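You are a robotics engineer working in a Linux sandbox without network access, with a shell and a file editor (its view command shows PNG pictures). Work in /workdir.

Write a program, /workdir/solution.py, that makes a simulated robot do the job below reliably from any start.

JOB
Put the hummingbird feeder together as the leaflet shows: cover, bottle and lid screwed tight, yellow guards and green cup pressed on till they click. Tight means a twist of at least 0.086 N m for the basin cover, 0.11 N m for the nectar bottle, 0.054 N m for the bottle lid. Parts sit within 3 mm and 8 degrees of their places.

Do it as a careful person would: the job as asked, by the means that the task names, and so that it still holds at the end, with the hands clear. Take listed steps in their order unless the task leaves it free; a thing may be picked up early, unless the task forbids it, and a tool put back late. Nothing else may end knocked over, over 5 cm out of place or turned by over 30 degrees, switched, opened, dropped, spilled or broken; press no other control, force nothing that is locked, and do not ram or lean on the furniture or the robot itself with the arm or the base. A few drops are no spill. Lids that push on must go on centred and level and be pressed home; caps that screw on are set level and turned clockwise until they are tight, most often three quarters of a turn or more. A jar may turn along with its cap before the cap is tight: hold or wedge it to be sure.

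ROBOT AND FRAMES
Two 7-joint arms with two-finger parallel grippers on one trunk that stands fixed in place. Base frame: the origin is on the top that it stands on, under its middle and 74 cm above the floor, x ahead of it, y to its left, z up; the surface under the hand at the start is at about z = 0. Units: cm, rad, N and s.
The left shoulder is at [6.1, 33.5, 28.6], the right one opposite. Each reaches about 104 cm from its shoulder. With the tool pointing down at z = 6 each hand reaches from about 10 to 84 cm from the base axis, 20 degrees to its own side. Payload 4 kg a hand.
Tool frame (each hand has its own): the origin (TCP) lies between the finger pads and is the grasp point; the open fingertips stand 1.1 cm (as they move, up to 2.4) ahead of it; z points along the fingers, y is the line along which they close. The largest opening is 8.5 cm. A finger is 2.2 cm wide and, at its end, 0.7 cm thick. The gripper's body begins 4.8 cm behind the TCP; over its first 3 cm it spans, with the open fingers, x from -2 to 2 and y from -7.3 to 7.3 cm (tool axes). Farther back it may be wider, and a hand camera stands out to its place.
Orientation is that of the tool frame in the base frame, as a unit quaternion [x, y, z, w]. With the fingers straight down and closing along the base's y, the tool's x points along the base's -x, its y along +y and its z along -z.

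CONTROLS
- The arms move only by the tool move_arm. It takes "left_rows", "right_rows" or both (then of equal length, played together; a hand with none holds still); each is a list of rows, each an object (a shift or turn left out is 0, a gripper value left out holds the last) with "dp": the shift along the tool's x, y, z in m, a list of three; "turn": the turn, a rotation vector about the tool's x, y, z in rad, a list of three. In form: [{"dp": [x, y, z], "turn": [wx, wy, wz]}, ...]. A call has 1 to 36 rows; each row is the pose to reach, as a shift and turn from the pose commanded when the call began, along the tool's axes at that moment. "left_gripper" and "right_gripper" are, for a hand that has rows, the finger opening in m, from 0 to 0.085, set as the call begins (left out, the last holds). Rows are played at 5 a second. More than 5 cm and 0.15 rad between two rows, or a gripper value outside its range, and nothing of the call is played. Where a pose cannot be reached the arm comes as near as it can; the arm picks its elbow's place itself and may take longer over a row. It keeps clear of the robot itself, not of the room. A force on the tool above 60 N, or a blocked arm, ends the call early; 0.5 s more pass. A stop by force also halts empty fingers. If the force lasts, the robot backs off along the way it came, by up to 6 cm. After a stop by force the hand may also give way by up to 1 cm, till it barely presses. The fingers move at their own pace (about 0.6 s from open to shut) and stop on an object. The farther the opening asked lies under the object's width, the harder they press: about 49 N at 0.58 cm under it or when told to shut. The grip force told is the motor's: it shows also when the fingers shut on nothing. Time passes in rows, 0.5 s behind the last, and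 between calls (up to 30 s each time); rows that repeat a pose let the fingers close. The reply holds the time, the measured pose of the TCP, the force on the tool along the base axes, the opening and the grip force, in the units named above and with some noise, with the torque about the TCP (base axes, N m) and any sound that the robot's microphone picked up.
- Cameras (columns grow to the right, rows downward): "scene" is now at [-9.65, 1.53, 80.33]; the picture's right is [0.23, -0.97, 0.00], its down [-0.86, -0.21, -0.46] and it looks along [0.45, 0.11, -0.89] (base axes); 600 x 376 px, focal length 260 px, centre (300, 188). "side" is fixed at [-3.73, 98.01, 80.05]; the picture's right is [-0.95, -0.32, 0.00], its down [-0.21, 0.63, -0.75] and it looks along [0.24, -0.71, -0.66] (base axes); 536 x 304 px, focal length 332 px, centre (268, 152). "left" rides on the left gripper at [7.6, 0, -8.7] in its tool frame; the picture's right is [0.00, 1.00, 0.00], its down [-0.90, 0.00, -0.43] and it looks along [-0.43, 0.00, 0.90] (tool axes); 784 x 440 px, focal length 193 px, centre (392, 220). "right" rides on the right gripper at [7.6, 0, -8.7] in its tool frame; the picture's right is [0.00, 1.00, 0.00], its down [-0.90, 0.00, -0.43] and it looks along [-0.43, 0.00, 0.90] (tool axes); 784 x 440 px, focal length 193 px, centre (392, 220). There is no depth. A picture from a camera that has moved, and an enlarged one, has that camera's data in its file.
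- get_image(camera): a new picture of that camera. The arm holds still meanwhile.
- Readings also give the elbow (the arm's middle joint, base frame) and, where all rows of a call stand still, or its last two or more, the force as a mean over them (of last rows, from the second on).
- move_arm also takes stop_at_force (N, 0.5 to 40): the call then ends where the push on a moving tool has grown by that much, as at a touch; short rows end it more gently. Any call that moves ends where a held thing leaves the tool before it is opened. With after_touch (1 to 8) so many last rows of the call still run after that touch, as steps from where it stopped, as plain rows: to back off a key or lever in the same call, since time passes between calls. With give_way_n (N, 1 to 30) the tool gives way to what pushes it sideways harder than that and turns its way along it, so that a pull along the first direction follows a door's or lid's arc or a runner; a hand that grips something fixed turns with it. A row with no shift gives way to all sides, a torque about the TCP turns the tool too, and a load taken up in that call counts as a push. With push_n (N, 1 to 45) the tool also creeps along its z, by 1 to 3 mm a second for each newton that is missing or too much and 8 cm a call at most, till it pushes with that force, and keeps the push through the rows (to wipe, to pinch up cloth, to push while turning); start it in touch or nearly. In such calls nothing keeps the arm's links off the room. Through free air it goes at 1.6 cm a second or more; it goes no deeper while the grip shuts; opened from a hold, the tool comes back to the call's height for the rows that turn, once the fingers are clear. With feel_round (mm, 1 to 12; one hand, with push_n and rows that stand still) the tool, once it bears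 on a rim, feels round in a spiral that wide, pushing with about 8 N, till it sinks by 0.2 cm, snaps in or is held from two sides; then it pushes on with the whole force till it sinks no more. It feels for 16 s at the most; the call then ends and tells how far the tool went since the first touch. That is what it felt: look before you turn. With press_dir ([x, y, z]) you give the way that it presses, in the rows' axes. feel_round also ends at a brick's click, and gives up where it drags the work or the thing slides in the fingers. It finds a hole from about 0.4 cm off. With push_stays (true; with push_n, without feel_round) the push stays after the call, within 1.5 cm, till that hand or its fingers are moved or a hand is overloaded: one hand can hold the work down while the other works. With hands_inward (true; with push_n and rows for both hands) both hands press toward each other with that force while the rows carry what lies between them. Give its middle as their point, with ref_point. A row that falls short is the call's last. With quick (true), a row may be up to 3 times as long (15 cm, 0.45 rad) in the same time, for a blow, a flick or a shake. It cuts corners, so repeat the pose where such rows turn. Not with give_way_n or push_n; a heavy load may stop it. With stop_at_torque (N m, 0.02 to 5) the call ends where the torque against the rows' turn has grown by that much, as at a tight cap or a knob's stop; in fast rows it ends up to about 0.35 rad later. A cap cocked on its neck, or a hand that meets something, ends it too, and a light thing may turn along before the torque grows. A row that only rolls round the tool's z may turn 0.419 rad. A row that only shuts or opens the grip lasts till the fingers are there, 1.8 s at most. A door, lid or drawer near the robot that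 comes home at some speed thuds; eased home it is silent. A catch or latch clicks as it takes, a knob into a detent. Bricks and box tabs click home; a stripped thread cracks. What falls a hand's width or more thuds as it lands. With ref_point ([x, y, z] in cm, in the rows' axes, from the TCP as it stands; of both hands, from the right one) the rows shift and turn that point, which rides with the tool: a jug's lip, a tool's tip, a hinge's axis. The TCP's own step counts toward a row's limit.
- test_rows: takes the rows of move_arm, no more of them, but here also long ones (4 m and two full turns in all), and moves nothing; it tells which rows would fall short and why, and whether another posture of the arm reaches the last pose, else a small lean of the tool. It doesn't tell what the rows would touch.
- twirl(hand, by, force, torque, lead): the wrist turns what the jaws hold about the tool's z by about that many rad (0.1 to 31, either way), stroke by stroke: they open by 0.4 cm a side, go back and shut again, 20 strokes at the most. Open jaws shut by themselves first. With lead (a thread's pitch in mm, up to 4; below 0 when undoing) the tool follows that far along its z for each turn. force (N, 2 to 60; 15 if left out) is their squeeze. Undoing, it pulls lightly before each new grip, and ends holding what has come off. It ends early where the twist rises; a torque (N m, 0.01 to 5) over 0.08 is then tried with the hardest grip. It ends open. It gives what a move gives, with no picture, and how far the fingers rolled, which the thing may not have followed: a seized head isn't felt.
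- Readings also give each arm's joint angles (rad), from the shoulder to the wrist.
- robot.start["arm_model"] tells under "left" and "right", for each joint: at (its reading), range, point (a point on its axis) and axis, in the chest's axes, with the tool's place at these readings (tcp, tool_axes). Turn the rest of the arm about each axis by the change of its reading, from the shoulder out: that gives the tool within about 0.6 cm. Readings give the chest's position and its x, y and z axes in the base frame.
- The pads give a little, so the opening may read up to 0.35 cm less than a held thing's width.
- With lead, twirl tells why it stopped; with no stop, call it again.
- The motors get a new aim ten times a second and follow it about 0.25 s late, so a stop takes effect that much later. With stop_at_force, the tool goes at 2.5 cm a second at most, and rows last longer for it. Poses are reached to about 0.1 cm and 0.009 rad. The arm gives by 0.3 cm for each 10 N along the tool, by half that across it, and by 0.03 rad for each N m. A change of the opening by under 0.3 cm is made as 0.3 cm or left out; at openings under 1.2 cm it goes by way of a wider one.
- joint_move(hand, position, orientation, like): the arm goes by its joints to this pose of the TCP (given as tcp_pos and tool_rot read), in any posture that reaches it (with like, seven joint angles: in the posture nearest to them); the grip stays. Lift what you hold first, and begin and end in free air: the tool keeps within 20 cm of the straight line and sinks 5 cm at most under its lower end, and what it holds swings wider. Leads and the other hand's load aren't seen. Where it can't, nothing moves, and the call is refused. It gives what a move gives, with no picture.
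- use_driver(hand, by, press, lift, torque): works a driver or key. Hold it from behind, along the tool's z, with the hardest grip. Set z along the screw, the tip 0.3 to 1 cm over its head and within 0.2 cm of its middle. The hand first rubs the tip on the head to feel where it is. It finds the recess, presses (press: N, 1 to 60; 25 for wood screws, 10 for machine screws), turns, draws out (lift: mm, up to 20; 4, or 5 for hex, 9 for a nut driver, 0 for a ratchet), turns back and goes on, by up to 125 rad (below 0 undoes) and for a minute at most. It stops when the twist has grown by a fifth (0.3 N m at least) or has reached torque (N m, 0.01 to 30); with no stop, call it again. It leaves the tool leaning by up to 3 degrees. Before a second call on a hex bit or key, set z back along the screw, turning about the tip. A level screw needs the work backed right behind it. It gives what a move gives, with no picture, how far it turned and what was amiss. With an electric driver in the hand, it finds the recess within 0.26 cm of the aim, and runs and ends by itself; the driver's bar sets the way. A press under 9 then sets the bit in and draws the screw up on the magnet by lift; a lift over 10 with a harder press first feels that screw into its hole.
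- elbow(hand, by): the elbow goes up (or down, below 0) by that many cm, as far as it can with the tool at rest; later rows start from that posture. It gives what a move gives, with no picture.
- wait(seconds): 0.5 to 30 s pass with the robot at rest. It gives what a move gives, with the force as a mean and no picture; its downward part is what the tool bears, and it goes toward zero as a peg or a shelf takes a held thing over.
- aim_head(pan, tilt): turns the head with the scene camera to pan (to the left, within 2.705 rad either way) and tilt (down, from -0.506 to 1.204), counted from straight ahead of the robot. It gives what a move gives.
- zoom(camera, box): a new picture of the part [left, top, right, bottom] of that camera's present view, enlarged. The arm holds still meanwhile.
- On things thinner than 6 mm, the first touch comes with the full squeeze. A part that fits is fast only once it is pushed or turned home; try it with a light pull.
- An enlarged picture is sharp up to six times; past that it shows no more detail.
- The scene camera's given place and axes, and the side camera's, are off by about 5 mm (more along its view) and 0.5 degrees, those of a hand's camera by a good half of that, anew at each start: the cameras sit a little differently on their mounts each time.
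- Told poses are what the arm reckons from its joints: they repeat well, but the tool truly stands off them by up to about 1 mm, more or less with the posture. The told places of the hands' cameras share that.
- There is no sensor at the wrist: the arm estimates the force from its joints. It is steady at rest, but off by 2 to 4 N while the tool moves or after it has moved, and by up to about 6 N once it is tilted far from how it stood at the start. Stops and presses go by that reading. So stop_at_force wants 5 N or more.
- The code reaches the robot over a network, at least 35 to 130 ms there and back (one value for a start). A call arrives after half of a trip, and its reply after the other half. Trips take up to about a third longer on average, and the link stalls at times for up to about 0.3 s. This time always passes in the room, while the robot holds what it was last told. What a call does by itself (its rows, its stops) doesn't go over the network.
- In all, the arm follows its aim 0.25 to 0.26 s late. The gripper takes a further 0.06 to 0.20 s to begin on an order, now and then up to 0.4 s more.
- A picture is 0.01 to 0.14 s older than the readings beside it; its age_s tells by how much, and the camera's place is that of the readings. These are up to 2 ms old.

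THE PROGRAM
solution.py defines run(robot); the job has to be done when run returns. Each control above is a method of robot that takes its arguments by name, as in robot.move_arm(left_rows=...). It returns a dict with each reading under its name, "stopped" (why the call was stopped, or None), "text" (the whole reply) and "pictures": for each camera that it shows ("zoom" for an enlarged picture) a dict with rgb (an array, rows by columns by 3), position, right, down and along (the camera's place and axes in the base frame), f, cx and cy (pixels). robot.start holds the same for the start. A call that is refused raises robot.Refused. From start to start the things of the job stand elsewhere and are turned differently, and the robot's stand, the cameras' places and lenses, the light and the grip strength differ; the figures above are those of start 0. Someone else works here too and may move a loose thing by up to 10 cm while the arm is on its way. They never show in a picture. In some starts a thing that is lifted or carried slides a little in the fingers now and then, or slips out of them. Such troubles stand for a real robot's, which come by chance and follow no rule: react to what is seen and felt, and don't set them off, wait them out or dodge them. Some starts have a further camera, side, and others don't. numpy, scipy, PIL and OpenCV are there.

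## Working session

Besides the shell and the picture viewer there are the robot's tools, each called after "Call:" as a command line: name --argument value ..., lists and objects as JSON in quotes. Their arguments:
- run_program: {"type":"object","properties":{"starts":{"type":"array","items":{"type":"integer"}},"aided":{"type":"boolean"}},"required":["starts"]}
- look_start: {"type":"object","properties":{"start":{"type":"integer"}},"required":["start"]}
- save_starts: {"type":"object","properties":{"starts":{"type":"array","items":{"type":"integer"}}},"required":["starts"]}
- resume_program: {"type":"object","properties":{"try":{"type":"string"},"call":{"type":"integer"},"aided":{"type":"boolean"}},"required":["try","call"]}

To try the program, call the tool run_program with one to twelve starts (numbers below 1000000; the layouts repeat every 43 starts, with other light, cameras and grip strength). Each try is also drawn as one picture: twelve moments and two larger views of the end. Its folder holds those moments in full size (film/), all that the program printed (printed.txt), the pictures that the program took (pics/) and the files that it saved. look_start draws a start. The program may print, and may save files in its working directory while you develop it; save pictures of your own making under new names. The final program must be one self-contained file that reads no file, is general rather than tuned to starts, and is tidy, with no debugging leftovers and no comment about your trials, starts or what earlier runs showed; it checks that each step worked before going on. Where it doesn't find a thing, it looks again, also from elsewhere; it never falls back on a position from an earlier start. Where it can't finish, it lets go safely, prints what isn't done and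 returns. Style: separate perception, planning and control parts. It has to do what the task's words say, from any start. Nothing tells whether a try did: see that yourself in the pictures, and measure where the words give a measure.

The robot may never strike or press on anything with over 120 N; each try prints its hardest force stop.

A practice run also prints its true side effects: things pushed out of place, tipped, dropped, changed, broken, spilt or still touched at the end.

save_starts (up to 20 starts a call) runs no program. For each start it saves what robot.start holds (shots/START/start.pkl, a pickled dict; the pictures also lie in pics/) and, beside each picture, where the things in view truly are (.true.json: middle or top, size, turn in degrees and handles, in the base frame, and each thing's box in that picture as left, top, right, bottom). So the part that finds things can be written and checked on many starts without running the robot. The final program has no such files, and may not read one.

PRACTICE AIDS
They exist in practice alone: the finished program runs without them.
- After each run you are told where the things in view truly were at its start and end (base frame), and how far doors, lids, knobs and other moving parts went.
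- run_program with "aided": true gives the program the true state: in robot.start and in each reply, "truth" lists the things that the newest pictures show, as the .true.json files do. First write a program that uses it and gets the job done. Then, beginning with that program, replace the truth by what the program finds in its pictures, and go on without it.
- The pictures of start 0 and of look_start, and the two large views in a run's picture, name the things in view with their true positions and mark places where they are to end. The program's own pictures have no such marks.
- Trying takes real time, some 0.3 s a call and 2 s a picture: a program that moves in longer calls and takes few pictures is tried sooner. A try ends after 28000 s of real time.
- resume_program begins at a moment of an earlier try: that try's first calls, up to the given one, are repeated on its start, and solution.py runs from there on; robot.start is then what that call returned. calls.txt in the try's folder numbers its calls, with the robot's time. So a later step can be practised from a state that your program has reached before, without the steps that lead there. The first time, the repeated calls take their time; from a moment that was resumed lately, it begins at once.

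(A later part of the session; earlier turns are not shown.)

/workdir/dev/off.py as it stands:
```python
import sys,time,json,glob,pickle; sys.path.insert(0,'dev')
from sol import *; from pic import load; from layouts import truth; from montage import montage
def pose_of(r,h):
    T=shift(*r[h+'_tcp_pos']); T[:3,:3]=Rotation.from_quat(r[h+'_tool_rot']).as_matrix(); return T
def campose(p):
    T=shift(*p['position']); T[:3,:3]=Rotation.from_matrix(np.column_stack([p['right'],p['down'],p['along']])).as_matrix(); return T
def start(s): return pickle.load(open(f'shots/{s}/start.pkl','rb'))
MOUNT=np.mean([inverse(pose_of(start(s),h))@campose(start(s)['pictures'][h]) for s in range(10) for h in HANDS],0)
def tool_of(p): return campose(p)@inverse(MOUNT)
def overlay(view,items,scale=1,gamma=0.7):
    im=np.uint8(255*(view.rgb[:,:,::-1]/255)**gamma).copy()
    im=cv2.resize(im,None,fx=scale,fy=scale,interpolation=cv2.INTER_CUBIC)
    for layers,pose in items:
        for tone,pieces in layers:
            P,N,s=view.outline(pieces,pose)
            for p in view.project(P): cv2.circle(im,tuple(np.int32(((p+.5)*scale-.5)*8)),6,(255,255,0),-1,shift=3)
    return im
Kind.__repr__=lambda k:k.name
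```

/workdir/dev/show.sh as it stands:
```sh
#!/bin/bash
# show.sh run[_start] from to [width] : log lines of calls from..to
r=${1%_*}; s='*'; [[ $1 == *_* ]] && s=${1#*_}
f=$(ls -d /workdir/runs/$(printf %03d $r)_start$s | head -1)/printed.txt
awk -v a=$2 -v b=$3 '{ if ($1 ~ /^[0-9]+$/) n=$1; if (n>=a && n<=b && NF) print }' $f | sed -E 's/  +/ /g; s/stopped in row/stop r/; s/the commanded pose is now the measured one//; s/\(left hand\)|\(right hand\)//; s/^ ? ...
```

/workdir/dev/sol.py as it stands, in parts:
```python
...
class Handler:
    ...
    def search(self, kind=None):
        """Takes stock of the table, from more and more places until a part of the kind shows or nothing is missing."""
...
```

Call:
run_program --starts '[80,40,15,26,134,135]' --aided true

```text
start 80: the program ran to its end; ended at 399 s after 211 calls; force stops 0; side effects: none; picture: runs/074_start80/film.png
truly, at the start (base frame, cm): feeder basin middle [52.3, 12.2, 1.7], turned 3.0 degrees; perch ring middle [71.4, 9.2, 0.5], turned 102.0 degrees; port flower middle [61.9, -6.7, 0.4], turned -112.0 degrees; port flower middle [54.1, -11.7, 0.4], turned 92.0 degrees; port flower middle [16.8, -22.3, 0.4], turned 68.0 degrees; port flower middle [20.1, 5.4, 0.4], turned -112.0 degrees; seal ring middle [43.5, -10.4, 1.5], turned 179.0 degrees; basin cover middle [100.8, 8.3, 1.5], turned -51.0 degrees; bee guard middle [35.5, 10.5, 0.7], turned -57.0 degrees; bee guard middle [38.0, -21.2, 0.7], turned -175.0 degrees; bee guard middle [49.3, -15.7, 0.7], turned -59.0 degrees; nectar bottle middle [20.9, -13.4, 2.6], turned -162.0 degrees; bottle lid middle [39.1, 2.0, 1.2], turned 95.0 degrees; ant moat middle [18.4, -3.6, 2.4], turned 148.0 degrees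; drying block middle [43.5, -10.4, 0.7], turned 179.0 degrees; leaflet middle [78.9, -25.7, 13.3], turned 177.0 degrees
truly, at the end (base frame, cm): feeder basin middle [52.6, 12.1, 1.7], turned -22.0 degrees; perch ring middle [52.6, 12.2, 2.1], turned 46.0 degrees; port flower middle [61.9, -6.7, 0.4], turned -112.0 degrees; port flower middle [54.1, -11.7, 0.4], turned 92.0 degrees; port flower middle [16.8, -22.3, 0.4], turned 68.0 degrees; port flower middle [20.1, 5.4, 0.4], turned -112.0 degrees; seal ring middle [52.7, 12.0, 4.0], turned 43.0 degrees; basin cover middle [52.6, 12.1, 4.0], turned -18.0 degrees; nectar bottle middle [20.9, -13.4, 2.6], turned -162.0 degrees; bottle lid middle [39.1, 2.0, 1.2], turned 95.0 degrees; ant moat middle [18.4, -3.6, 2.4], turned 148.0 degrees
.0 t0 z[3.8, 4.2]  
 210  390.9   < inspect None ring [52.57 11.97] z3.80 y102 t0.0 s0.96 TRUE [52.7, 12.0] y43.0 t0 z[3.8, 4.2] 
 210  390.9  > empty_hand
 211  398.5    . l J  [42.64, 32.85, 76.17] F [0.0, -1.8, -0.6] Tz 0.2 w 4.53 g 0.1 q3,7 0.155 0.009 
                                                                                                                                                                                                                                                                                                                                                                                                                                                                                                                                                                                                                                                                                                                                                                                                                                                                                                                                                                                                                                                                                                                                                                                                                                                                                                                                                                                   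                                                                                                                                                                                                                                                                                                                                                                                                                                                                                                                                                                                                                                                                                                                                                                                                                                                                                                     
END calls 211 t 398.5 mounted 4
(25, [])

start 40: the program ran to its end; ended at 287 s after 166 calls; force stops 0; side effects: none; picture: runs/074_start40/film.png
truly, at the start (base frame, cm): feeder basin middle [49.6, -10.4, 1.7], turned 2.0 degrees; perch ring middle [67.3, 9.6, 0.5], turned 23.0 degrees; port flower middle [30.8, 0.9, 0.4], turned -113.0 degrees; port flower middle [37.5, -10.8, 0.4], turned -113.0 degrees; port flower middle [13.3, 11.4, 0.4], turned -60.0 degrees; port flower middle [46.9, 11.1, 0.4], turned -112.0 degrees; seal ring middle [41.7, -21.6, 1.5], turned -166.0 degrees; basin cover middle [95.1, -5.7, 1.5], turned 8.0 degrees; bee guard middle [19.2, -26.1, 0.7], turned -39.0 degrees; bee guard middle [14.6, -2.0, 0.7], turned 1.0 degrees; bee guard middle [38.3, 0.0, 0.7], turned 10.0 degrees; bee guard middle [51.4, 1.2, 0.7], turned -57.0 degrees; nectar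 bottle middle [41.1, 11.3, 2.6], turned 118.0 degrees; bottle lid middle [41.1, -33.4, 1.2], turned -112.0 degrees; ant moat middle [28.1, 15.5, 2.4], turned 12.0 degrees; drying block middle [41.7, -21.6, 0.7], turned -166.0 degrees
truly, at the end (base frame, cm): feeder basin middle [50.1, -10.7, 1.7], turned -26.0 degrees; perch ring middle [50.0, -10.7, 2.1], turned -44.0 degrees; port flower middle [30.8, 0.9, 0.4], turned -113.0 degrees; port flower middle [37.5, -10.8, 0.4], turned -113.0 degrees; port flower middle [13.3, 11.4, 0.4], turned -60.0 degrees; port flower middle [46.9, 11.1, 0.4], turned -112.0 degrees; seal ring middle [50.1, -10.6, 4.0], turned 99.0 degrees; basin cover middle [50.1, -10.7, 4.0], turned 57.0 degrees; bee guard middle [38.3, 0.0, 0.7], turned 10.0 degrees; nectar bottle middle [41.1, 11.3, 2.6], turned 118.0 degrees; bottle lid middle [41.1, -33.4, 1.2], turned -112.0 degrees; ant moat middle [28.1, 15.5, 2.4], turned 12.0 degrees
ng [ 50.13 -10.68] z3.80 y-64 t0.0 s1.31 TRUE [50.1, -10.6] y99.0 t0 z[3.8, 4.2] 
 165  283.8  > empty_hand
 166  286.9    . r J  [32.74, -7.91, 76.08] F [-0.9, -0.8, 0.4] Tz -0.11 w 4.48 g 0.0 q3,7 -0.075 -0.007 
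                                                                                                                                                                                                                                                                                                                                                                                                                                                                                                                                                                                                                                                                                                                                                                                                                                                                                                                                                                                                                                                                                                                                                                                                                                                                                                                                                                                                                                                                                                                                                                                                                                                                                                                                                                                                                                                                                                                                                                                                                                                                                                                                                                                                                                                                                        
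END calls 166 t 286.9 mounted 4
(47, ["153 the seal ring doesn't sit in its place"])

start 15: the program ran to its end; ended at 1180 s after 1008 calls; force stops 0; side effects: none; picture: runs/074_start15/film.png
truly, at the start (base frame, cm): feeder basin middle [19.2, 18.8, 1.7], turned -51.0 degrees; perch ring middle [38.5, 30.8, 0.5], turned -91.0 degrees; port flower middle [43.6, 1.4, 0.4], turned -170.0 degrees; port flower middle [58.1, 4.4, 0.4], turned -14.0 degrees; port flower middle [26.6, 5.1, 0.4], turned -68.0 degrees; port flower middle [18.9, -6.0, 0.4], turned -153.0 degrees; seal ring middle [38.9, -9.3, 1.5], turned -68.0 degrees; basin cover middle [36.3, 57.0, 1.5], turned 166.0 degrees; bee guard middle [21.1, -20.3, 0.7], turned -124.0 degrees; bee guard middle [49.5, 6.3, 0.7], turned -159.0 degrees; bee guard middle [31.1, 13.9, 0.7], turned -93.0 degrees; nectar bottle middle [19.6, -40.7, 2.6], turned -33.0 degrees; bottle lid middle [26.7, -2.3, 1.2], turned 179.0 degrees; ant moat middle [33.1, -32.7, 2.4], turned -157.0 degrees; leaflet middle [62.2, 33.0, 13.3], turned -91.0 degrees; drying block middle [38.9, -9.3, 0.7], turned -68.0 degrees
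truly, at the end (base frame, cm): feeder basin middle [19.4, 18.8, 1.7], turned -52.0 degrees; perch ring middle [21.3, 19.4, 3.2], turned -70.0 degrees; port flower middle [43.6, 1.4, 0.4], turned -170.0 degrees; port flower middle [58.1, 4.4, 0.4], turned -14.0 degrees; port flower middle [26.6, 5.1, 0.4], turned -68.0 degrees; port flower middle [18.9, -6.0, 0.4], turned -153.0 degrees; seal ring middle [38.9, -9.3, 1.5], turned -68.0 degrees; basin cover middle [36.3, 57.0, 1.5], turned 166.0 degrees; bee guard middle [21.1, -20.3, 0.7], turned -124.0 degrees; bee guard middle [31.1, 13.9, 0.7], turned -93.0 degrees; bee guard middle [8.0, -20.4, 0.7], turned -112.0 degrees; nectar bottle middle [19.6, -40.7, 2.6], turned -33.0 degrees; bottle lid middle [26.7, -2.3, 1.2], turned 179.0 degrees; ant moat middle [33.1, -32.7, 2.4], turned -157.0 degrees; leaflet middle [62.2, 33.0, 13.3], turned -91.0 degrees; drying block middle [38.9, -9.3, 0.7], turned -68.0 degrees
~~~~^^^^^^^^
  File "solution.py", line 2694, in g
    try: r = f(*a, **k)
             ~^^^^^^^^^
  File "solution.py", line 2195, in track_down
    raise Trouble(f"the {kind.name} is not where it was")
<run_path>.Trouble: the perch ring is not where it was

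                                                                                                                                                                                                                                                                                                                                                                                                                                                                                                                                                                                                                                                                                                                                                                                                                                                                                                                                                                                                                                                                                                                                                                                                                                                                                                                                                                                                                                                                                                                                                                                                                                                                                                                                                                                                                                                                                                                                                                                                                                                                                                                                                                                                                                                                                        
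END calls 1008 t 1180.2 mounted 1
None

start 26: the program ran to its end; ended at 272 s after 165 calls; force stops 0; side effects: none; picture: runs/074_start26/film.png
truly, at the start (base frame, cm): feeder basin middle [52.7, 0.4, 1.7], turned 95.0 degrees; perch ring middle [75.7, 4.2, 0.5], turned -178.0 degrees; port flower middle [55.9, -11.0, 0.4], turned -27.0 degrees; port flower middle [44.5, 12.2, 0.4], turned -172.0 degrees; port flower middle [42.5, -3.6, 0.4], turned 25.0 degrees; port flower middle [49.6, 11.2, 0.4], turned -116.0 degrees; seal ring middle [35.2, -7.3, 1.5], turned 168.0 degrees; basin cover middle [98.1, 5.2, 1.5], turned 40.0 degrees; bee guard middle [48.7, -11.3, 0.7], turned 14.0 degrees; bee guard middle [44.2, -9.8, 0.7], turned -152.0 degrees; bee guard middle [19.8, -8.3, 0.7], turned 54.0 degrees; bee guard middle [24.1, -13.2, 0.7], turned -109.0 degrees; nectar bottle middle [26.1, 12.0, 2.6], turned 89.0 degrees; bottle lid middle [47.8, -16.7, 1.2], turned -91.0 degrees; ant moat middle [15.7, 0.0, 2.4], turned 143.0 degrees; leaflet middle [72.1, -31.9, 13.3], turned -179.0 degrees
truly, at the end (base frame, cm): feeder basin middle [62.2, 18.0, 1.7], turned 88.0 degrees; perch ring middle [62.3, 17.9, 2.1], turned 101.0 degrees; port flower middle [55.9, -11.0, 0.4], turned -27.0 degrees; port flower middle [44.5, 12.2, 0.4], turned -172.0 degrees; port flower middle [42.5, -3.6, 0.4], turned 25.0 degrees; port flower middle [49.6, 11.2, 0.4], turned -116.0 degrees; seal ring middle [62.2, 18.0, 4.0], turned -144.0 degrees; basin cover middle [62.2, 18.0, 4.0], turned 82.0 degrees; nectar bottle middle [26.1, 12.0, 2.6], turned 89.0 degrees; bottle lid middle [47.8, -16.7, 1.2], turned -91.0 degrees; ant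 moat middle [15.7, 0.0, 2.4], turned 143.0 degrees
0 t0 z[3.8, 4.2]  
 164  269.0   < inspect None ring [62.15 17.88] z3.80 y52 t0.0 s0.97 TRUE [62.2, 18.0] y-144.0 t0 z[3.8, 4.2] 
 164  269.0  > empty_hand
 165  272.4    . l J  [42.71, 32.88, 76.06] F [1.8, -2.5, -1.3] Tz 0.16 w 4.51 g 0.1 q3,7 0.096 0.01 
                                                                                                                                                                                                                                                                                                                                                                                                                                                                                                                                                                                                                                                                                                                                                                                                                                                                                                                                                                                                                                                                                                                                                                                                                                                                                                                                                                                                                                                                                                                                                                                                                                                                                                                                                                                                                                                                                                                                                                                                                                                                                                                                                                          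                                                                                                              
END calls 165 t 272.4 mounted 4
(25, [])

start 134: the program ran to its end; ended at 208 s after 116 calls; force stops 0; side effects: none; picture: runs/074_start134/film.png
truly, at the start (base frame, cm): feeder basin middle [34.4, 21.0, 1.7], turned 149.0 degrees; perch ring middle [36.4, 45.2, 0.5], turned 117.0 degrees; port flower middle [28.0, -0.4, 0.4], turned -55.0 degrees; port flower middle [19.2, -23.6, 0.4], turned 61.0 degrees; port flower middle [30.9, 6.3, 0.4], turned -83.0 degrees; port flower middle [18.6, -0.4, 0.4], turned -172.0 degrees; seal ring middle [39.6, 2.4, 1.5], turned -95.0 degrees; basin cover middle [32.9, 67.2, 1.5], turned 29.0 degrees; bee guard middle [24.1, 7.0, 0.7], turned 103.0 degrees; bee guard middle [37.7, -28.5, 0.7], turned 166.0 degrees; nectar bottle middle [47.1, -13.6, 2.6], turned 22.0 degrees; bottle lid middle [17.2, 17.9, 1.2], turned -62.0 degrees; ant moat middle [7.0, -8.8, 2.4], turned -146.0 degrees; drying block middle [39.6, 2.4, 0.7], turned -95.0 degrees; leaflet middle [61.7, 37.4, 13.3], turned -91.0 degrees
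truly, at the end (base frame, cm): feeder basin middle [34.6, 21.0, 1.7], turned 124.0 degrees; perch ring middle [34.4, 20.9, 2.1], turned 80.0 degrees; port flower middle [28.0, -0.4, 0.4], turned -55.0 degrees; port flower middle [19.2, -23.6, 0.4], turned 61.0 degrees; port flower middle [30.9, 6.3, 0.4], turned -83.0 degrees; port flower middle [18.6, -0.4, 0.4], turned -172.0 degrees; seal ring middle [34.6, 21.0, 4.0], turned -84.0 degrees; basin cover middle [34.6, 21.0, 4.0], turned 67.0 degrees; nectar bottle middle [47.1, -13.6, 2.6], turned 22.0 degrees; bottle lid middle [17.2, 17.9, 1.2], turned -62.0 degrees; ant moat middle [7.0, -8.8, 2.4], turned -146.0 degrees
 z[3.8, 4.2]  
 115  204.4   < inspect None ring [34.62 21.13] z3.80 y22 t0.0 s1.29 TRUE [34.6, 21.0] y-84.0 t0 z[3.8, 4.2] 
 115  204.4  > empty_hand
 116  207.6    . r J  [32.73, -7.94, 76.08] F [-1.4, -0.7, -0.3] Tz -0.03 w 4.47 g 0.0 q3,7 -0.033 -0.002 
                                                                                                                                                                                                                                                                                                                                                                                                                                                                                                                                                                                                                                                                                                                                                                                                                                                                                                                                                                                                                                                                                                                                                                                                                                                                                                                                                                                                                                                                                                             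                                                                                                                                                                                                                                                                                                                                                                                                                                                                                                                                                                                                                                                                                                                                                                           
END calls 116 t 207.6 mounted 4
(20, [])

start 135: the program ran to its end; ended at 225 s after 129 calls; force stops 0; side effects: none; picture: runs/074_start135/film.png
truly, at the start (base frame, cm): feeder basin middle [18.8, 18.0, 1.7], turned 68.0 degrees; perch ring middle [24.0, 41.8, 0.5], turned 8.0 degrees; port flower middle [30.6, -2.3, 0.4], turned 59.0 degrees; port flower middle [22.6, -14.4, 0.4], turned -86.0 degrees; port flower middle [50.8, 4.5, 0.4], turned 124.0 degrees; port flower middle [54.4, -17.8, 0.4], turned -172.0 degrees; seal ring middle [40.5, -6.8, 1.5], turned -58.0 degrees; basin cover middle [20.0, 60.6, 1.5], turned 92.0 degrees; bee guard middle [52.1, -32.6, 0.7], turned 67.0 degrees; bee guard middle [32.4, 10.6, 0.7], turned 111.0 degrees; bee guard middle [42.5, 3.5, 0.7], turned 91.0 degrees; bee guard middle [51.9, -11.1, 0.7], turned 44.0 degrees; nectar bottle middle [27.2, -27.5, 2.6], turned -75.0 degrees; bottle lid middle [42.1, 11.8, 1.2], turned -4.0 degrees; ant moat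 middle [37.8, -34.0, 2.4], turned 167.0 degrees; drying block middle [40.5, -6.8, 0.7], turned -58.0 degrees
truly, at the end (base frame, cm): feeder basin middle [22.0, 5.7, 1.7], turned 42.0 degrees; perch ring middle [22.0, 5.7, 2.1], turned 2.0 degrees; port flower middle [30.6, -2.3, 0.4], turned 59.0 degrees; port flower middle [22.6, -14.4, 0.4], turned -86.0 degrees; port flower middle [50.8, 4.5, 0.4], turned 124.0 degrees; port flower middle [54.4, -17.8, 0.4], turned -172.0 degrees; seal ring middle [22.0, 5.7, 4.0], turned -78.0 degrees; basin cover middle [22.0, 5.7, 4.0], turned 55.0 degrees; bee guard middle [52.1, -32.6, 0.7], turned 67.0 degrees; bee guard middle [32.4, 10.6, 0.7], turned 111.0 degrees; nectar bottle middle [27.2, -27.5, 2.6], turned -75.0 degrees; bottle lid middle [42.1, 11.8, 1.2], turned -4.0 degrees; ant moat middle [37.8, -34.0, 2.4], turned 167.0 degrees
.0 t0 z[3.8, 4.2]  
 128  218.6   < inspect None ring [21.93  5.7 ] z3.80 y-20 t0.0 s1.05 TRUE [22.0, 5.7] y-78.0 t0 z[3.8, 4.2] 
 128  218.6  > empty_hand
 129  224.9    . l J  [42.69, 32.93, 76.06] F [0.8, 1.9, -1.7] Tz 0.07 w 4.52 g 0.0 q3,7 0.195 0.014 
                                                                                                                                                                                                                                                                                                                                                                                                                                                                                                                                                                                                                                                                                                                                                                                                                                                                                                                                                                                                                                                                                                                                                                                                                                                                               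                                                                                                                                                                                                                                                                                                                                                                                                                                                                                                                                                                                                                                                                                                                                                                                                                                                                                                                                                                                                         
END calls 129 t 224.9 mounted 4
(24, [])
```

```bash
cd /workdir; cp -r src dev/bak/src_074; grep -E "TROUBLE|examine|likely" runs/074_start15/printed.txt | sed 's/  */ /g' | cut -c1-160 | head -24; dev/show.sh 74_15 20 50 165
```

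```text
 54 92.7 < likely_spots [[19.5, 18.7, 3.1]] 
 58 97.5 < examine ring [19.43 18.4 ] z2.64 y164 t9.5 s0.51 TRUE [19.3, 18.5] y-60.0 t10 z[0.6, 5.7] (1.8s cpu)
 58 97.5 !! TROUBLE inspect the perch ring doesn't sit in its place
 65 111.0 !! TROUBLE close_on what the right hand held slipped out of it
 73 119.4 < likely_spots [[20.0, 18.5, 2.7]] 
 77 124.9 < examine ring [21.47 19.31] z2.78 y-114 t18.5 s0.41 TRUE [21.3, 19.4] y-70.0 t19 z[-0.2, 6.7] (1.9s cpu)
 77 124.9 !! TROUBLE track_down the perch ring is not where it was
 206 267.2 < likely_spots [[20.0, 18.9, 3.1]] 
 210 272.2 < examine ring [21.49 19.33] z2.79 y153 t18.5 s0.40 TRUE [21.3, 19.4] y-70.0 t19 z[-0.2, 6.7] (2.0s cpu)
 210 272.2 !! TROUBLE track_down the perch ring is not where it was
 339 411.3 < likely_spots [[20.0, 18.6, 3.1]] 
 343 416.1 < examine ring [21.51 19.35] z2.80 y-114 t18.4 s0.40 TRUE [21.3, 19.4] y-70.0 t19 z[-0.2, 6.7] (1.8s cpu)
 343 416.1 !! TROUBLE track_down the perch ring is not where it was
 472 552.0 < likely_spots [[19.7, 18.7, 2.7]] 
 476 556.6 < examine ring [21.01 19.17] z1.66 y68 t24.9 s0.20 TRUE [21.3, 19.4] y-70.0 t19 z[-0.2, 6.7] (1.7s cpu)
 476 556.6 !! TROUBLE track_down the perch ring is not where it was
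 605 687.4 < likely_spots [[19.7, 18.7, 3.1]] 
 609 692.2 < examine ring [21.5 19.27] z2.82 y-114 t18.9 s0.37 TRUE [21.3, 19.4] y-70.0 t19 z[-0.2, 6.7] (1.6s cpu)
 609 692.2 !! TROUBLE track_down the perch ring is not where it was
 738 844.9 < likely_spots [[19.8, 19.1, 3.1]] 
 742 849.7 < examine ring [21.48 19.33] z2.86 y66 t18.6 s0.40 TRUE [21.3, 19.4] y-70.0 t19 z[-0.2, 6.7] (1.9s cpu)
 742 849.7 !! TROUBLE track_down the perch ring is not where it was
 871 1005.6 < likely_spots [[20.1, 18.7, 3.1]] 
 875 1010.5 < examine ring [21.5 19.31] z2.83 y-114 t18.4 s0.42 TRUE [21.3, 19.4] y-70.0 t19 z[-0.2, 6.7] (2.3s cpu)
25 < survey None cove[36. 57.]1.8 ring[38. 31.]1.7 basi[19. 19.]1.3 lid[26. -2.]1.3 bott[ 19. -41.]0.9 moat[ 32. -33.]1.0 bloc[38. -9.]1.3 ring[38. -9.]1.1 flow[26. 
25 > empty_hand
25 < clear_basin None 
25 > visit basin [18.7 18.97] z0.00 y0 t0.0 s1.35 TRUE [19.2,18.8] y-51.0 t0 z[0.0,3.4]
26 . r J [13.48,15.9,11.67] F [-0.2,0.3,0.2] Tz 0.18 w 8.53 g 0.1 
26 > confirm basin [18.7 18.97] z0.00 y0 t0.0 s1.35 TRUE [19.2,18.8] y-51.0 t0 z[0.0,3.4]
27 < update 
 basin [19.3 18.67] z0.00 y0 t0.0 s1.35 TRUE [19.2,18.8] y-51.0 t0 z[0.0,3.4]
 guard [31.1 13.7] z0.00 y0 t0.0 s1.80 TRUE [31.1,13.9] y-93.0 t0 z[0.0,1.4] missing [] 
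27 > empty_hand
27 > mount perch ring
27 > fetch ring [38.11 31.03] z0.00 y43 t0.0 s1.75 TRUE [38.5,30.8] y-91.0 t0 z[0.0,1.0]
27 < next_move Move(right c0.2 lean0 goal None) 
28 . r 6r {gripper: 0.0155} [13.5,15.93,11.68] F [-0.2,0.2,0.1] Tz 0.17 w 1.58 g 0.0 
29 . r J [35.68,22.97,8.54] F [-0.4,0.3,-0.2] Tz 0.1 w 1.58 g 0.1 
29 > confirm ring [38.11 31.03] z0.00 y43 t0.0 s1.75 TRUE [38.5,30.8] y-91.0 t0 z[0.0,1.0]
30 < update 
 ring [38.54 30.72] z0.00 y43 t0.0 s1.75 TRUE [38.5,30.8] y-91.0 t0 z[0.0,1.0] missing [] 
30 < next_move Move(right c0.0 lean0 goal None) 
30 > close_on ring [38.54 30.72] z0.00 y43 t0.0 s1.75 TRUE [38.5,30.8] y-91.0 t0 z[0.0,1.0] P([-7.26 -4.19 2.59] y-60)
31 . r 1r [36.17,22.7,8.7] F [-0.4,-0.3,-0.6] Tz 0.14 w 1.58 g 0.1 
32 . r 10r {saf: 12} [36.14,22.67,4.15] F [0.0,-0.3,0.0] Tz 0.22 w 1.58 g 0.1 
33 . r 4r {saf: 10} [36.07,22.73,2.53] F [-0.2,0.3,0.6] Tz 0.17 w 1.58 g 0.0 
34 . r 6r {gripper: 0.0} [36.08,22.73,2.54] F [-0.2,0.3,0.8] Tz 0.16 w 0.65 g 42.4 
35 . r 6r [36.15,22.68,8.67] F [0.1,-0.5,-1.0] Tz 0.14 w 0.65 g 42.4 
35 > line_up
36 . r J [31.28,13.9,15.68] F [0.3,1.1,0.4] Tz 0.08 w 0.65 g 43.2 
37 . r J [14.65,8.77,7.49] F [-0.4,-0.2,0.1] Tz 0.11 w 0.65 g 42.8 
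37 > sight_feeder
38 < track_feeder True basin [19.33 18.52] z0.00 y0 t0.0 s1.35 TRUE [19.2,18.8] y-51.0 t0 z[0.0,3.4] best 0.88 
38 < fit_held ring [12.71 16.91] z4.97 y74 t0.1 s0.71 TRUE [12.6,16.9] y-61.0 t1 z[4.9,6.1] in tool [ 0.21 -8.36 2.54] was [ 0.08 -8.37 2.52] rot [-0.17 -0.39 0.3 ] 
38 < fit_held ring [12.72 16.91] z4.89 y74 t0.5 s0.65 TRUE [12.6,16.9] y-61.0 t1 z[4.9,6.1] in tool [ 0.22 -8.36 2.62] was [ 0.08 -8.37 2.52] rot [-0.09 0.15 0.22] 
38 < line_up P([21.29 10.39 2.54] y15) 
38 > insert P([21.29 10.39 2.54] y15)
39 . r 3r [21.28,10.36,7.36] F [-0.1,-0.8,-0.4] Tz 0.17 w 0.65 g 43.0 
40 . r 2r [21.28,10.41,6.44] F [-0.3,-0.5,-0.5] Tz -0.01 w 0.65 g 42.4 
41 . r 12r {saf: 6} [21.28,10.53,4.31] F [0.2,2.1,3.7] Tz 0.2 w 0.68 g 43.0 
42 . r 4r {push_n: 9} [21.33,10.55,3.79] F [-0.4,1.1,5.8] Tz 0.09 w 0.72 g 43.6 
43 . r 3r {push_n: 3} [21.31,10.45,3.83] F [-0.5,0.9,2.2] Tz 0.1 w 0.72 g 43.6 
44 . r 2r {gripper: 0.0155} [21.31,10.48,3.72] F [0.1,-0.4,-0.1] Tz 0.06 w 1.58 g 0.1 
45 . r 4r [21.32,10.43,8.27] F [-0.5,-0.1,-0.3] Tz 0.05 w 1.58 g 0.0 
45 > inspect ring [19.35 18.6 ] z1.60 y75 t0.0 s1.75 TRUE [19.3,18.5] y-60.0 t10 z[0.6,5.7]
46 < track_feeder True basin [19.33 18.6 ] z0.00 y0 t0.0 s1.35 TRUE [19.2,18.8] y-51.0 t0 z[0.0,3.4] best 0.50 
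46 < fit_seated ring [19.29 18.53] z1.60 y-24 t0.0 s0.22 TRUE [19.3,18.5] y-60.0 t10 z[0.6,5.7] 
46 > track_down ring [19.29 18.53] z1.60 y-24 t0.0 s1.75 TRUE [19.3,18.5] y-60.0 t10 z[0.6,5.7]
46 > find_feeder
47 . r J [14.05,15.66,13.49] F [-0.2,0.2,1.2] Tz 0.14 w 1.58 g 0.1 
48 < track_feeder False basin [19.33 18.6 ] z0.00 y0 t0.0 s1.35 TRUE [19.2,18.8] y-51.0 t0 z[0.0,3.4] best 0.34 
49 . r J [14.12,15.6,28.46] F [0.1,-0.3,-0.1] Tz 0.13 w 1.58 g 0.0 
50 < track_feeder True basin [19.25 18.69] z0.00 y0 t0.0 s1.35 TRUE [19.2,18.8] y-51.0 t0 z[0.0,3.4] best 0.52 
```

```bash
cd /workdir && python3 - <<'EOF'
import re,glob,collections,numpy as np
S=collections.defaultdict(lambda:([],[]))
for f in sorted(glob.glob('runs/0[67][0-9]_start*/printed.txt')):
    if int(f[5:8])<63: continue
    for l in open(f):
        m=re.search(r'examine (\w+) \[ *(\S+) +(\S+) *\] z(\S+) y\S+ t(\S+) s(\S+) TRUE \[(\S+), (\S+)\] y\S+ t(\d+) z\[(\S+), (\S+)\]',l)
        if not m:
            m=re.search(r'examine (\w+) .* s(\S+) ',l)
            if m: S[m[1]][1].append(float(m[2]))
            continue
        k=m[1]; x,y,z,t,s,X,Y,T,z0,z1=map(float,m.groups()[1:])
        if k=='ring': k='perch' if z1-z0>0.9+ (4.2*np.sin(np.radians(T))) else 'seal'
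        ok=np.hypot(x-X,y-Y)<0.8
        S[k][0 if ok else 1].append(s)
for k,(a,b) in S.items(): print(k,'right',len(a),np.sort(a)[:9],'| wrong',len(b),np.sort(b)[::-1][:9])
EOF
python3 dev/replay.py 74_15 3 0.66 38 46 77 >/dev/null
```

```text
seal right 82 [0.14 0.16 0.16 0.16 0.17 0.17 0.17 0.17 0.46] | wrong 16 [0.23 0.2  0.14 0.14 0.13 0.13 0.13 0.13 0.13]
flower right 40 [0.25 0.31 0.37 0.39 0.48 0.51 0.53 0.55 0.57] | wrong 43 [0.81 0.66 0.48 0.43 0.38 0.37 0.32 0.31 0.31]
guard right 50 [0.   0.29 0.33 0.35 0.48 0.49 0.5  0.5  0.52] | wrong 5 [0.74 0.72 0.66 0.51 0.33]
bottle right 15 [0.43 0.44 0.45 0.45 0.47 0.47 0.49 0.52 0.53] | wrong 25 [0.46 0.28 0.28 0.27 0.24 0.24 0.23 0.23 0.22]
moat right 15 [0.42 0.47 0.48 0.52 0.53 0.54 0.55 0.58 0.61] | wrong 35 [0.29 0.27 0.19 0.18 0.15 0.14 0.14 0.14 0.14]
perch right 25 [0.2  0.37 0.4  0.4  0.4  0.41 0.42 0.45 0.51] | wrong 0 []
cover right 7 [0.49 0.56 0.6  0.63 0.64 0.81 0.82] | wrong 0 []
ring right 0 [] | wrong 3 [0.6  0.57 0.56]
basin right 6 [0.58 0.58 0.61 0.62 0.73 0.89] | wrong 0 []
lid right 21 [0.36 0.39 0.41 0.42 0.43 0.43 0.43 0.43 0.45] | wrong 24 [0.47 0.44 0.42 0.19 0.19 0.17 0.17 0.17 0.12]
```

View /workdir/view/m.png

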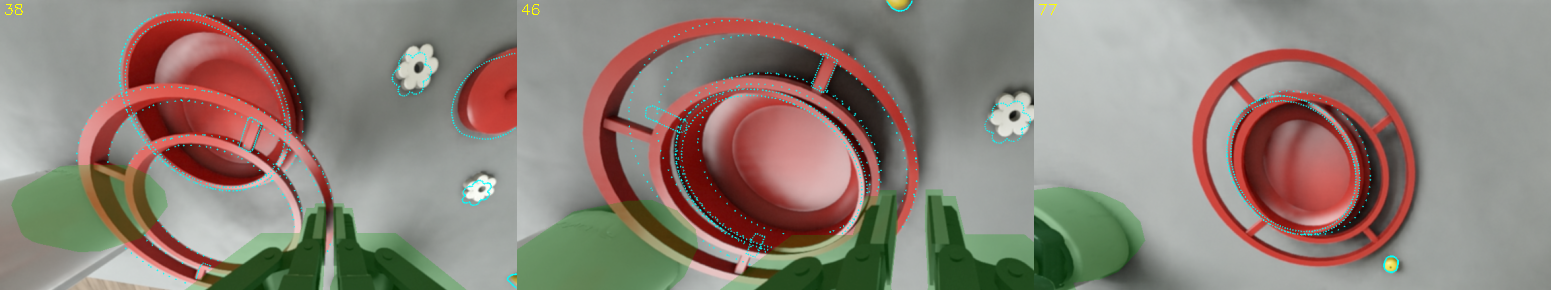

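```bash
cd /workdir && cat src/55_handler.py
```

```text
# ======================================================================================
# Control: finding, taking, carrying and setting down
# ======================================================================================

HEAD_AIMS = ((0.0, 1.1), (0.5, 1.0), (-0.5, 1.0))
STRAY_RANGE = 22.0


class Handler:
    """Moves things about, one hand at a time; the other arm stays parked."""

    def __init__(self, link):
        self.link = link
        self.arms = {hand: Arm(link, hand) for hand in HANDS}
        self.scene = Scene([arm.kinematics.shoulder for arm in self.arms.values()])
        self.eyes = Eyes(link, self.arms, self.scene)
        self.planner = Planner(self.scene, self.arms)
        self.arm = self.arms[HANDS[0]]
        self.grasp = None
        self.overviews = [self.eyes.view_of(camera, link.readings["pictures"][camera]) for camera in self.eyes.sizes]

    @property
    def load(self):
        return apply(inverse(self.grasp), self.scene.held.kind.surface) if self.scene.held else None

    def follow(self, arm, posture, pose=None):
        route = self.planner.route(arm.hand, posture, arm.opening, self.load)
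        try:
            if route is None:
                raise Refusal(f"the {arm.hand} arm has no clear way")
            for via in route[:-1]:
                arm.swing(via)
            arm.swing(posture, pose)
        except Refusal:
            arm.bumps.append(posture)
            raise

    def park(self, *hands):
        for hand in hands:
            posture = self.planner.park_posture(hand)
            if np.abs(self.arms[hand].joints - posture).max() > 0.3:
                self.follow(self.arms[hand], posture)

    def use(self, hand):
        self.park(*[other for other in HANDS if other != hand])
        self.arm = self.arms[hand]

    def adopt(self, plan):
        """Uses the hand that a plan begins with, and returns the rest of the plan."""
        if plan is None:
            raise Trouble("neither arm has room")
        self.use(plan[0])
        return plan[1:]

    def travel(self, pose):
        arm = self.arm
        step = arm.step_to(pose)
        if norm(step[:3]) < 2.5 and norm(step[3:]) < 0.3:
            arm.glide(pose)
        else:
            posture = self.planner.posture_for(arm.hand, pose, arm.opening, self.load)
            if posture is None:
                raise Trouble(f"the {arm.hand} arm has no room at its goal")
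            self.follow(arm, posture, pose)
        self.check_hold()
        if norm(arm.step_to(pose)[:3]) > 1:
            raise Trouble(f"the {arm.hand} arm was held up")

    def outlooks(self):
        """Moves the cameras to one place after another, and names those that then see the table anew."""
        self.park(*HANDS)
        middle = 0.0 if self.scene.table is None else azimuth(self.scene.table[:3, 3] + (10, 0, 0))
        for number, (pan, tilt) in enumerate(HEAD_AIMS):
            self.link.call("aim_head", pan=float(middle + pan), tilt=tilt)
            yield ["scene"] if number else list(self.eyes.sizes)
        for hand in HANDS:
            for bearing in np.radians([-70, -35, 0, 35, 70]):
                place = self.arms[hand].kinematics.shoulder * (1, 1, 0) + 36 * heading(bearing) + 32 * UP
                pose = pointing_down(place, bearing)
                if self.scene.table is not None and self.planner.posture_for(hand, pose, FULL_OPENING) is not None:
                    self.use(hand)
                    self.travel(pose)
                    yield [hand, "scene"]

    def search(self, kind=None):
        """Takes stock of the table, from more and more places until a part of the kind shows or nothing is missing."""
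        scene, views = self.scene, []
        for cameras in self.outlooks():
            wholes = [self.eyes.glance(camera) for camera in cameras]
            if self.overviews is not None:
                self.overviews += wholes
                if not scene.find_furniture(self.overviews):
                    continue
                self.overviews = None
            fresh = [self.eyes.panorama(*pair) for pair in zip(cameras, wholes)]
            scene.survey(fresh, views)
            views = (views + fresh)[-6:]
            if scene.loose(kind) or not scene.missing():
                break
        if scene.table is None:
            raise Trouble("the table and the leaflet don't show")

    def sight(self, thing):
        """Looks at a thing from where the hand is, and around it if it has gone. Tells whether its pose is known."""
        kind, before = thing.kind, thing.middle
        size = kind.radius + kind.height / 2
        if thing.astray:
            return thing.examined and lies_as_thought(self.eyes.look(self.arm.hand, before - UP, size + 2), thing)
        for radius in (size + 6, 25):
            view = self.eyes.look(self.arm.hand, before * (1, 1, 0), radius)
            if thing in self.scene.update(view, before, radius, thing):
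                return kind is not GUARD or norm(thing.middle - before) > 2.5 or lies_as_thought(view, thing)
        return False

    def look_at_feeder(self, radius=7.5, things=()):
        """A close view of the feeder's foot and of some things on or beside it."""
        foot = lathe((radius, 1.5), (radius, 2.6), (6, 6.5), at=self.scene.site)
        return self.eyes.frame(self.arm.hand, np.vstack([foot] + [apply(t.pose, t.kind.surface) for t in things]))

    def find_feeder(self):
        """Looks down on the feeder, and from higher up round its last place if it has gone."""
        scene = self.scene
        top = max(thing.place[2] + thing.kind.height for thing in scene.mounted)
        for rise, radius in ((top, 10), (top + 15, 35)):
            self.travel(*self.adopt(self.planner.viewpoint(scene.site + rise * UP)))
            if scene.track_feeder(self.look_at_feeder(radius).without(scene.tower), radius):
                return

    def view_pair(self, place, rise, radius):
        """Views of a place from two sides."""
        views = []
        for pose in self.adopt(self.planner.viewpoint_pair(place, rise))[0]:
            self.travel(pose)
            self.eyes.calibrate(self.arm.hand)
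            views.append(self.eyes.look(self.arm.hand, place - 1.5 * UP, radius))
        return views

    def track_down(self, thing):
        """Seeks a thing round its last place, from above and then from close by, however it may lie."""
        scene, kind, middle = self.scene, thing.kind, thing.middle * (1, 1, 0)
        scene.refute(thing)
        if scene.mounted and norm(middle - scene.site) < STRAY_RANGE:
            self.find_feeder()
        size = max(kind.radius, kind.height - kind.blob[0])
        views = self.view_pair(middle, 22, STRAY_RANGE + size)
        for spot in scene.likely_spots(views, kind, middle, STRAY_RANGE)[:4]:
            found = scene.examine(self.view_pair(spot, 8 + size, size + 2.5), kind, spot)
            if found.score > (WEAK_SCORE if kind is BOTTLE else FAIR_SCORE):
                thing.pose, thing.examined = found.pose, True
                scene.things.append(scene.refuted.pop())
                return
        raise Trouble(f"the {kind.name} is not where it was")

    def confirm(self, thing):
        if not self.sight(thing):
            self.track_down(thing)

    def visit(self, thing):
        """Takes a close look at a thing."""
        self.travel(*self.adopt(self.planner.viewpoint(thing.middle)))
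        self.eyes.calibrate(self.arm.hand)
        self.confirm(thing)

    def take(self, thing, choose):
        """Takes a thing by the move that choose plans, and returns that move."""
        seen = False
        for _ in range(7):
            move = choose()
            if move is None:
                return None
            self.use(move.hand)
            hover = backed_off(thing.pose @ move.grasp, hover_height(thing))
            step = self.arm.step_to(hover)
            if seen and norm(step[:3]) < 2.2 and norm(step[3:]) < 0.3:
                self.close_on(thing, move.grasp)
                return move
            self.arm.grip(opening_for(thing.kind))
            self.travel(hover)
            self.eyes.calibrate(move.hand)
            self.confirm(thing)
            seen = True
        raise Trouble(f"the {thing.kind.name} doesn't stay in place")

    def close_on(self, thing, grasp):
        """Shuts the fingers on a thing and lifts it. If that fails, it takes a new look at how it lies."""
        arm, kind, tool = self.arm, thing.kind, thing.pose @ grasp
        hover = backed_off(tool, hover_height(thing))
        thing.examined, self.grasp = False, grasp
        self.planner.misses.append(tool)
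        arm.glide(hover)
        arm.feel_to(backed_off(tool, 1.6), 0.5, 12)
        if arm.feel_to(tool, 0.4, 10) < 0.35:
            self.squeeze(thing)
        if not self.holds(kind):
            arm.grip(opening_for(kind))
            arm.glide(hover)
            self.track_down(thing)
            raise Trouble(f"the fingers missed the {kind.name}")
        across = 0.0 if kind.grip[0] else (inverse(arm.pose) @ thing.pose @ shift(z=kind.grip[1]))[1, 3]
        self.grasp = inverse(thing.pose) @ arm.pose @ shift(y=across)
        self.scene.held, arm.carrying = thing, True
        arm.glide(hover, 1.2)
        self.check_hold()
        self.planner.misses.pop()

    def squeeze(self, thing):
        """Shuts the fingers on a thing. On its block the seal needs less, as the pads reach well under it."""
        width = width_of(thing.kind, self.grasp)
        self.arm.stay(6, opening=width - (thing.kind.squeeze * (not thing.on_block) if width > 1 else 0.9))

    def holds(self, kind):
        """Whether the fingers bear on something as wide as a part of the kind. The seal stays round on a peg."""
        width = width_of(kind, self.grasp)
        least, most = (width - kind.squeeze, 2 * kind.radius) if kind is SEAL and width > 1 else (width, width)
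        return max(least - 0.3, 0.1) < self.arm.opening < most + 0.35 and self.arm.reading("grasp_force") > 0.35

    def check_hold(self):
        """Makes sure that the fingers still have their load. The soft seal may be seen there though it isn't felt."""
        arm, thing = self.arm, self.scene.held
        if not thing:
            return
        thing.pose = arm.pose @ inverse(self.grasp)
        if not (self.holds(thing.kind) or thing.kind is SEAL and self.check_grasp(self.eyes.look(arm.hand, thing.place, 4))):
            arm.carrying = False
            raise Slip(f"the {thing.kind.name} slipped out of the fingers")

    def check_grasp(self, view):
        """Refits the held thing between the fingers; tells whether it shows there and hasn't slid outward.
        A white flower may barely show against the table, and is too thin to slide far.
        A fault that shows in one fresh grip after another is more likely one of the light, so it needs ever more proof."""
        thing, tool = self.scene.held, self.arm.pose
        firm, loose = (fit_held(view, thing.kind, tool, self.grasp, self.arm.opening, slide) for slide in (0.06, 1.0))
        slid = (loose.middle - firm.middle) @ tool[:3, 2] * (loose.score > firm.score - 0.03 + 0.12 * thing.doubts)
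        found = loose if abs(slid) > 0.33 and thing.kind is not FLOWER else firm
        if found.score > FAIR_SCORE:
            thing.pose, self.grasp = found.pose, inverse(found.pose) @ tool
        return thing.kind is FLOWER or found.score > FAIR_SCORE - 0.1 * thing.doubts and slid < 0.33

    def let_go(self, rise):
        """Opens the fingers and draws them off the held thing."""
        thing, self.scene.held, self.arm.carrying = self.scene.held, None, False
        thing.pose = self.arm.pose @ inverse(self.grasp)
        self.arm.grip(SEAL_RELEASE if thing.kind is SEAL else opening_for(thing.kind))
        self.arm.glide(backed_off(self.arm.pose, rise), 1.2)

    def set_down(self, goal):
        """Sets the held thing down on the table in the goal pose; if it has tipped in the fingers, as it comes."""
        arm, thing = self.arm, self.scene.held
        self.travel(backed_off(goal @ self.grasp, 5))
        view = self.eyes.look(arm.hand, goal[:3, 3], thing.kind.radius + 9, thing.kind.height + 5)
        as_taken = self.check_grasp(view)
        self.scene.update(view, goal[:3, 3], 14)
        tool = shift(z=-0.2) @ goal @ self.grasp
        arm.glide(shift(z=4) @ tool)
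        if arm.feel_to(shift(z=finger_lift(tool, thing.kind)) @ tool) > 1.2 and as_taken:
            arm.glide(shift(z=5) @ tool)
            raise Trouble(f"something is in the way of the {thing.kind.name}")
        self.let_go(hover_height(thing) + 1)
        thing.pose = end_pose(thing.kind, goal)
        self.confirm(thing)

    def empty_hand(self):
        """Sets down what the hand still carries at a free spot, or tracks down what it has lost."""
        thing, move = self.scene.held, Move(self.arm.hand, self.grasp, 0.0)
        if thing and self.arm.carrying:
            moves = (self.planner.set_downs(thing, move, np.eye(4))
                     or self.planner.set_downs(thing, move, laid_down(thing.kind, self.grasp)))
            if not moves:
                raise Trouble(f"there is no room to put the {thing.kind.name} down")
            self.set_down(moves[0].goal)
        elif thing:
            self.let_go(3)
            self.track_down(thing)

    def lower_load(self):
        """Lowers what the hand holds, right where it is, until it bears on something, and lets go."""
        self.arm.feel_to(shift(z=-self.arm.pose[2, 3]) @ self.arm.pose, 0.5)
        self.let_go(8)

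    def shove(self, plan, opening):
        """Pushes with the fingertips as planned, and returns the push as far as it was made."""
        start, push = self.adopt(plan)
        arm = self.arm
        arm.grip(opening)
        self.travel(backed_off(start, 5))
        made = 0.0
        if arm.feel_to(start) < 0.4:
            made = norm(push) - arm.feel_to(shift(*push) @ start)
            arm.glide(shift(*-unit(push)) @ arm.pose)
        arm.glide(backed_off(arm.pose, 8))
        return made * unit(push)

    def push_feeder(self, thing):
        """Pushes the feeder away from a thing that lies close to it. Tells whether there was a way to."""
        plan = self.planner.feeder_push(thing)
        if plan:
            pushed = self.shove(plan, PUSH_OPENING)
            self.scene.carry_feeder(shift(*pushed - PUSH_GAP * unit(pushed)))
        return bool(plan)

    def remove_hindrance(self, thing):
        """Sets a part aside that keeps the hand from a thing. Tells whether it did."""
        other = self.planner.hindrance(thing)
        move = other and self.take(other, lambda: self.planner.removal(other))
        if move:
            self.set_down(move.goal)
        return bool(move)

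    def make_room(self, thing):
        """For a thing that the fingers can't get round: moves what is in the way, or pushes it into the open."""
        if not (self.push_feeder(thing) or self.remove_hindrance(thing)):
            plan = self.planner.nudge(thing)
            if plan is None:
                raise Trouble(f"the {thing.kind.name} is out of reach")
            self.planner.nudges.append(unit(plan[2]))
            self.shove(plan, 0.0)
        self.track_down(thing)

    def fetch(self, thing):
        """Gets a thing upright into a hand that works on the feeder."""
        for _ in range(8):
            move = self.take(thing, lambda: self.planner.next_move(thing))
            if move is None and thing.examined:
                self.make_room(thing)
            elif move is None:
                self.track_down(thing)
            elif move.goal is None:
                return
            else:
                self.set_down(move.goal)
        raise Trouble(f"the {thing.kind.name} can't be brought to the feeder")
```

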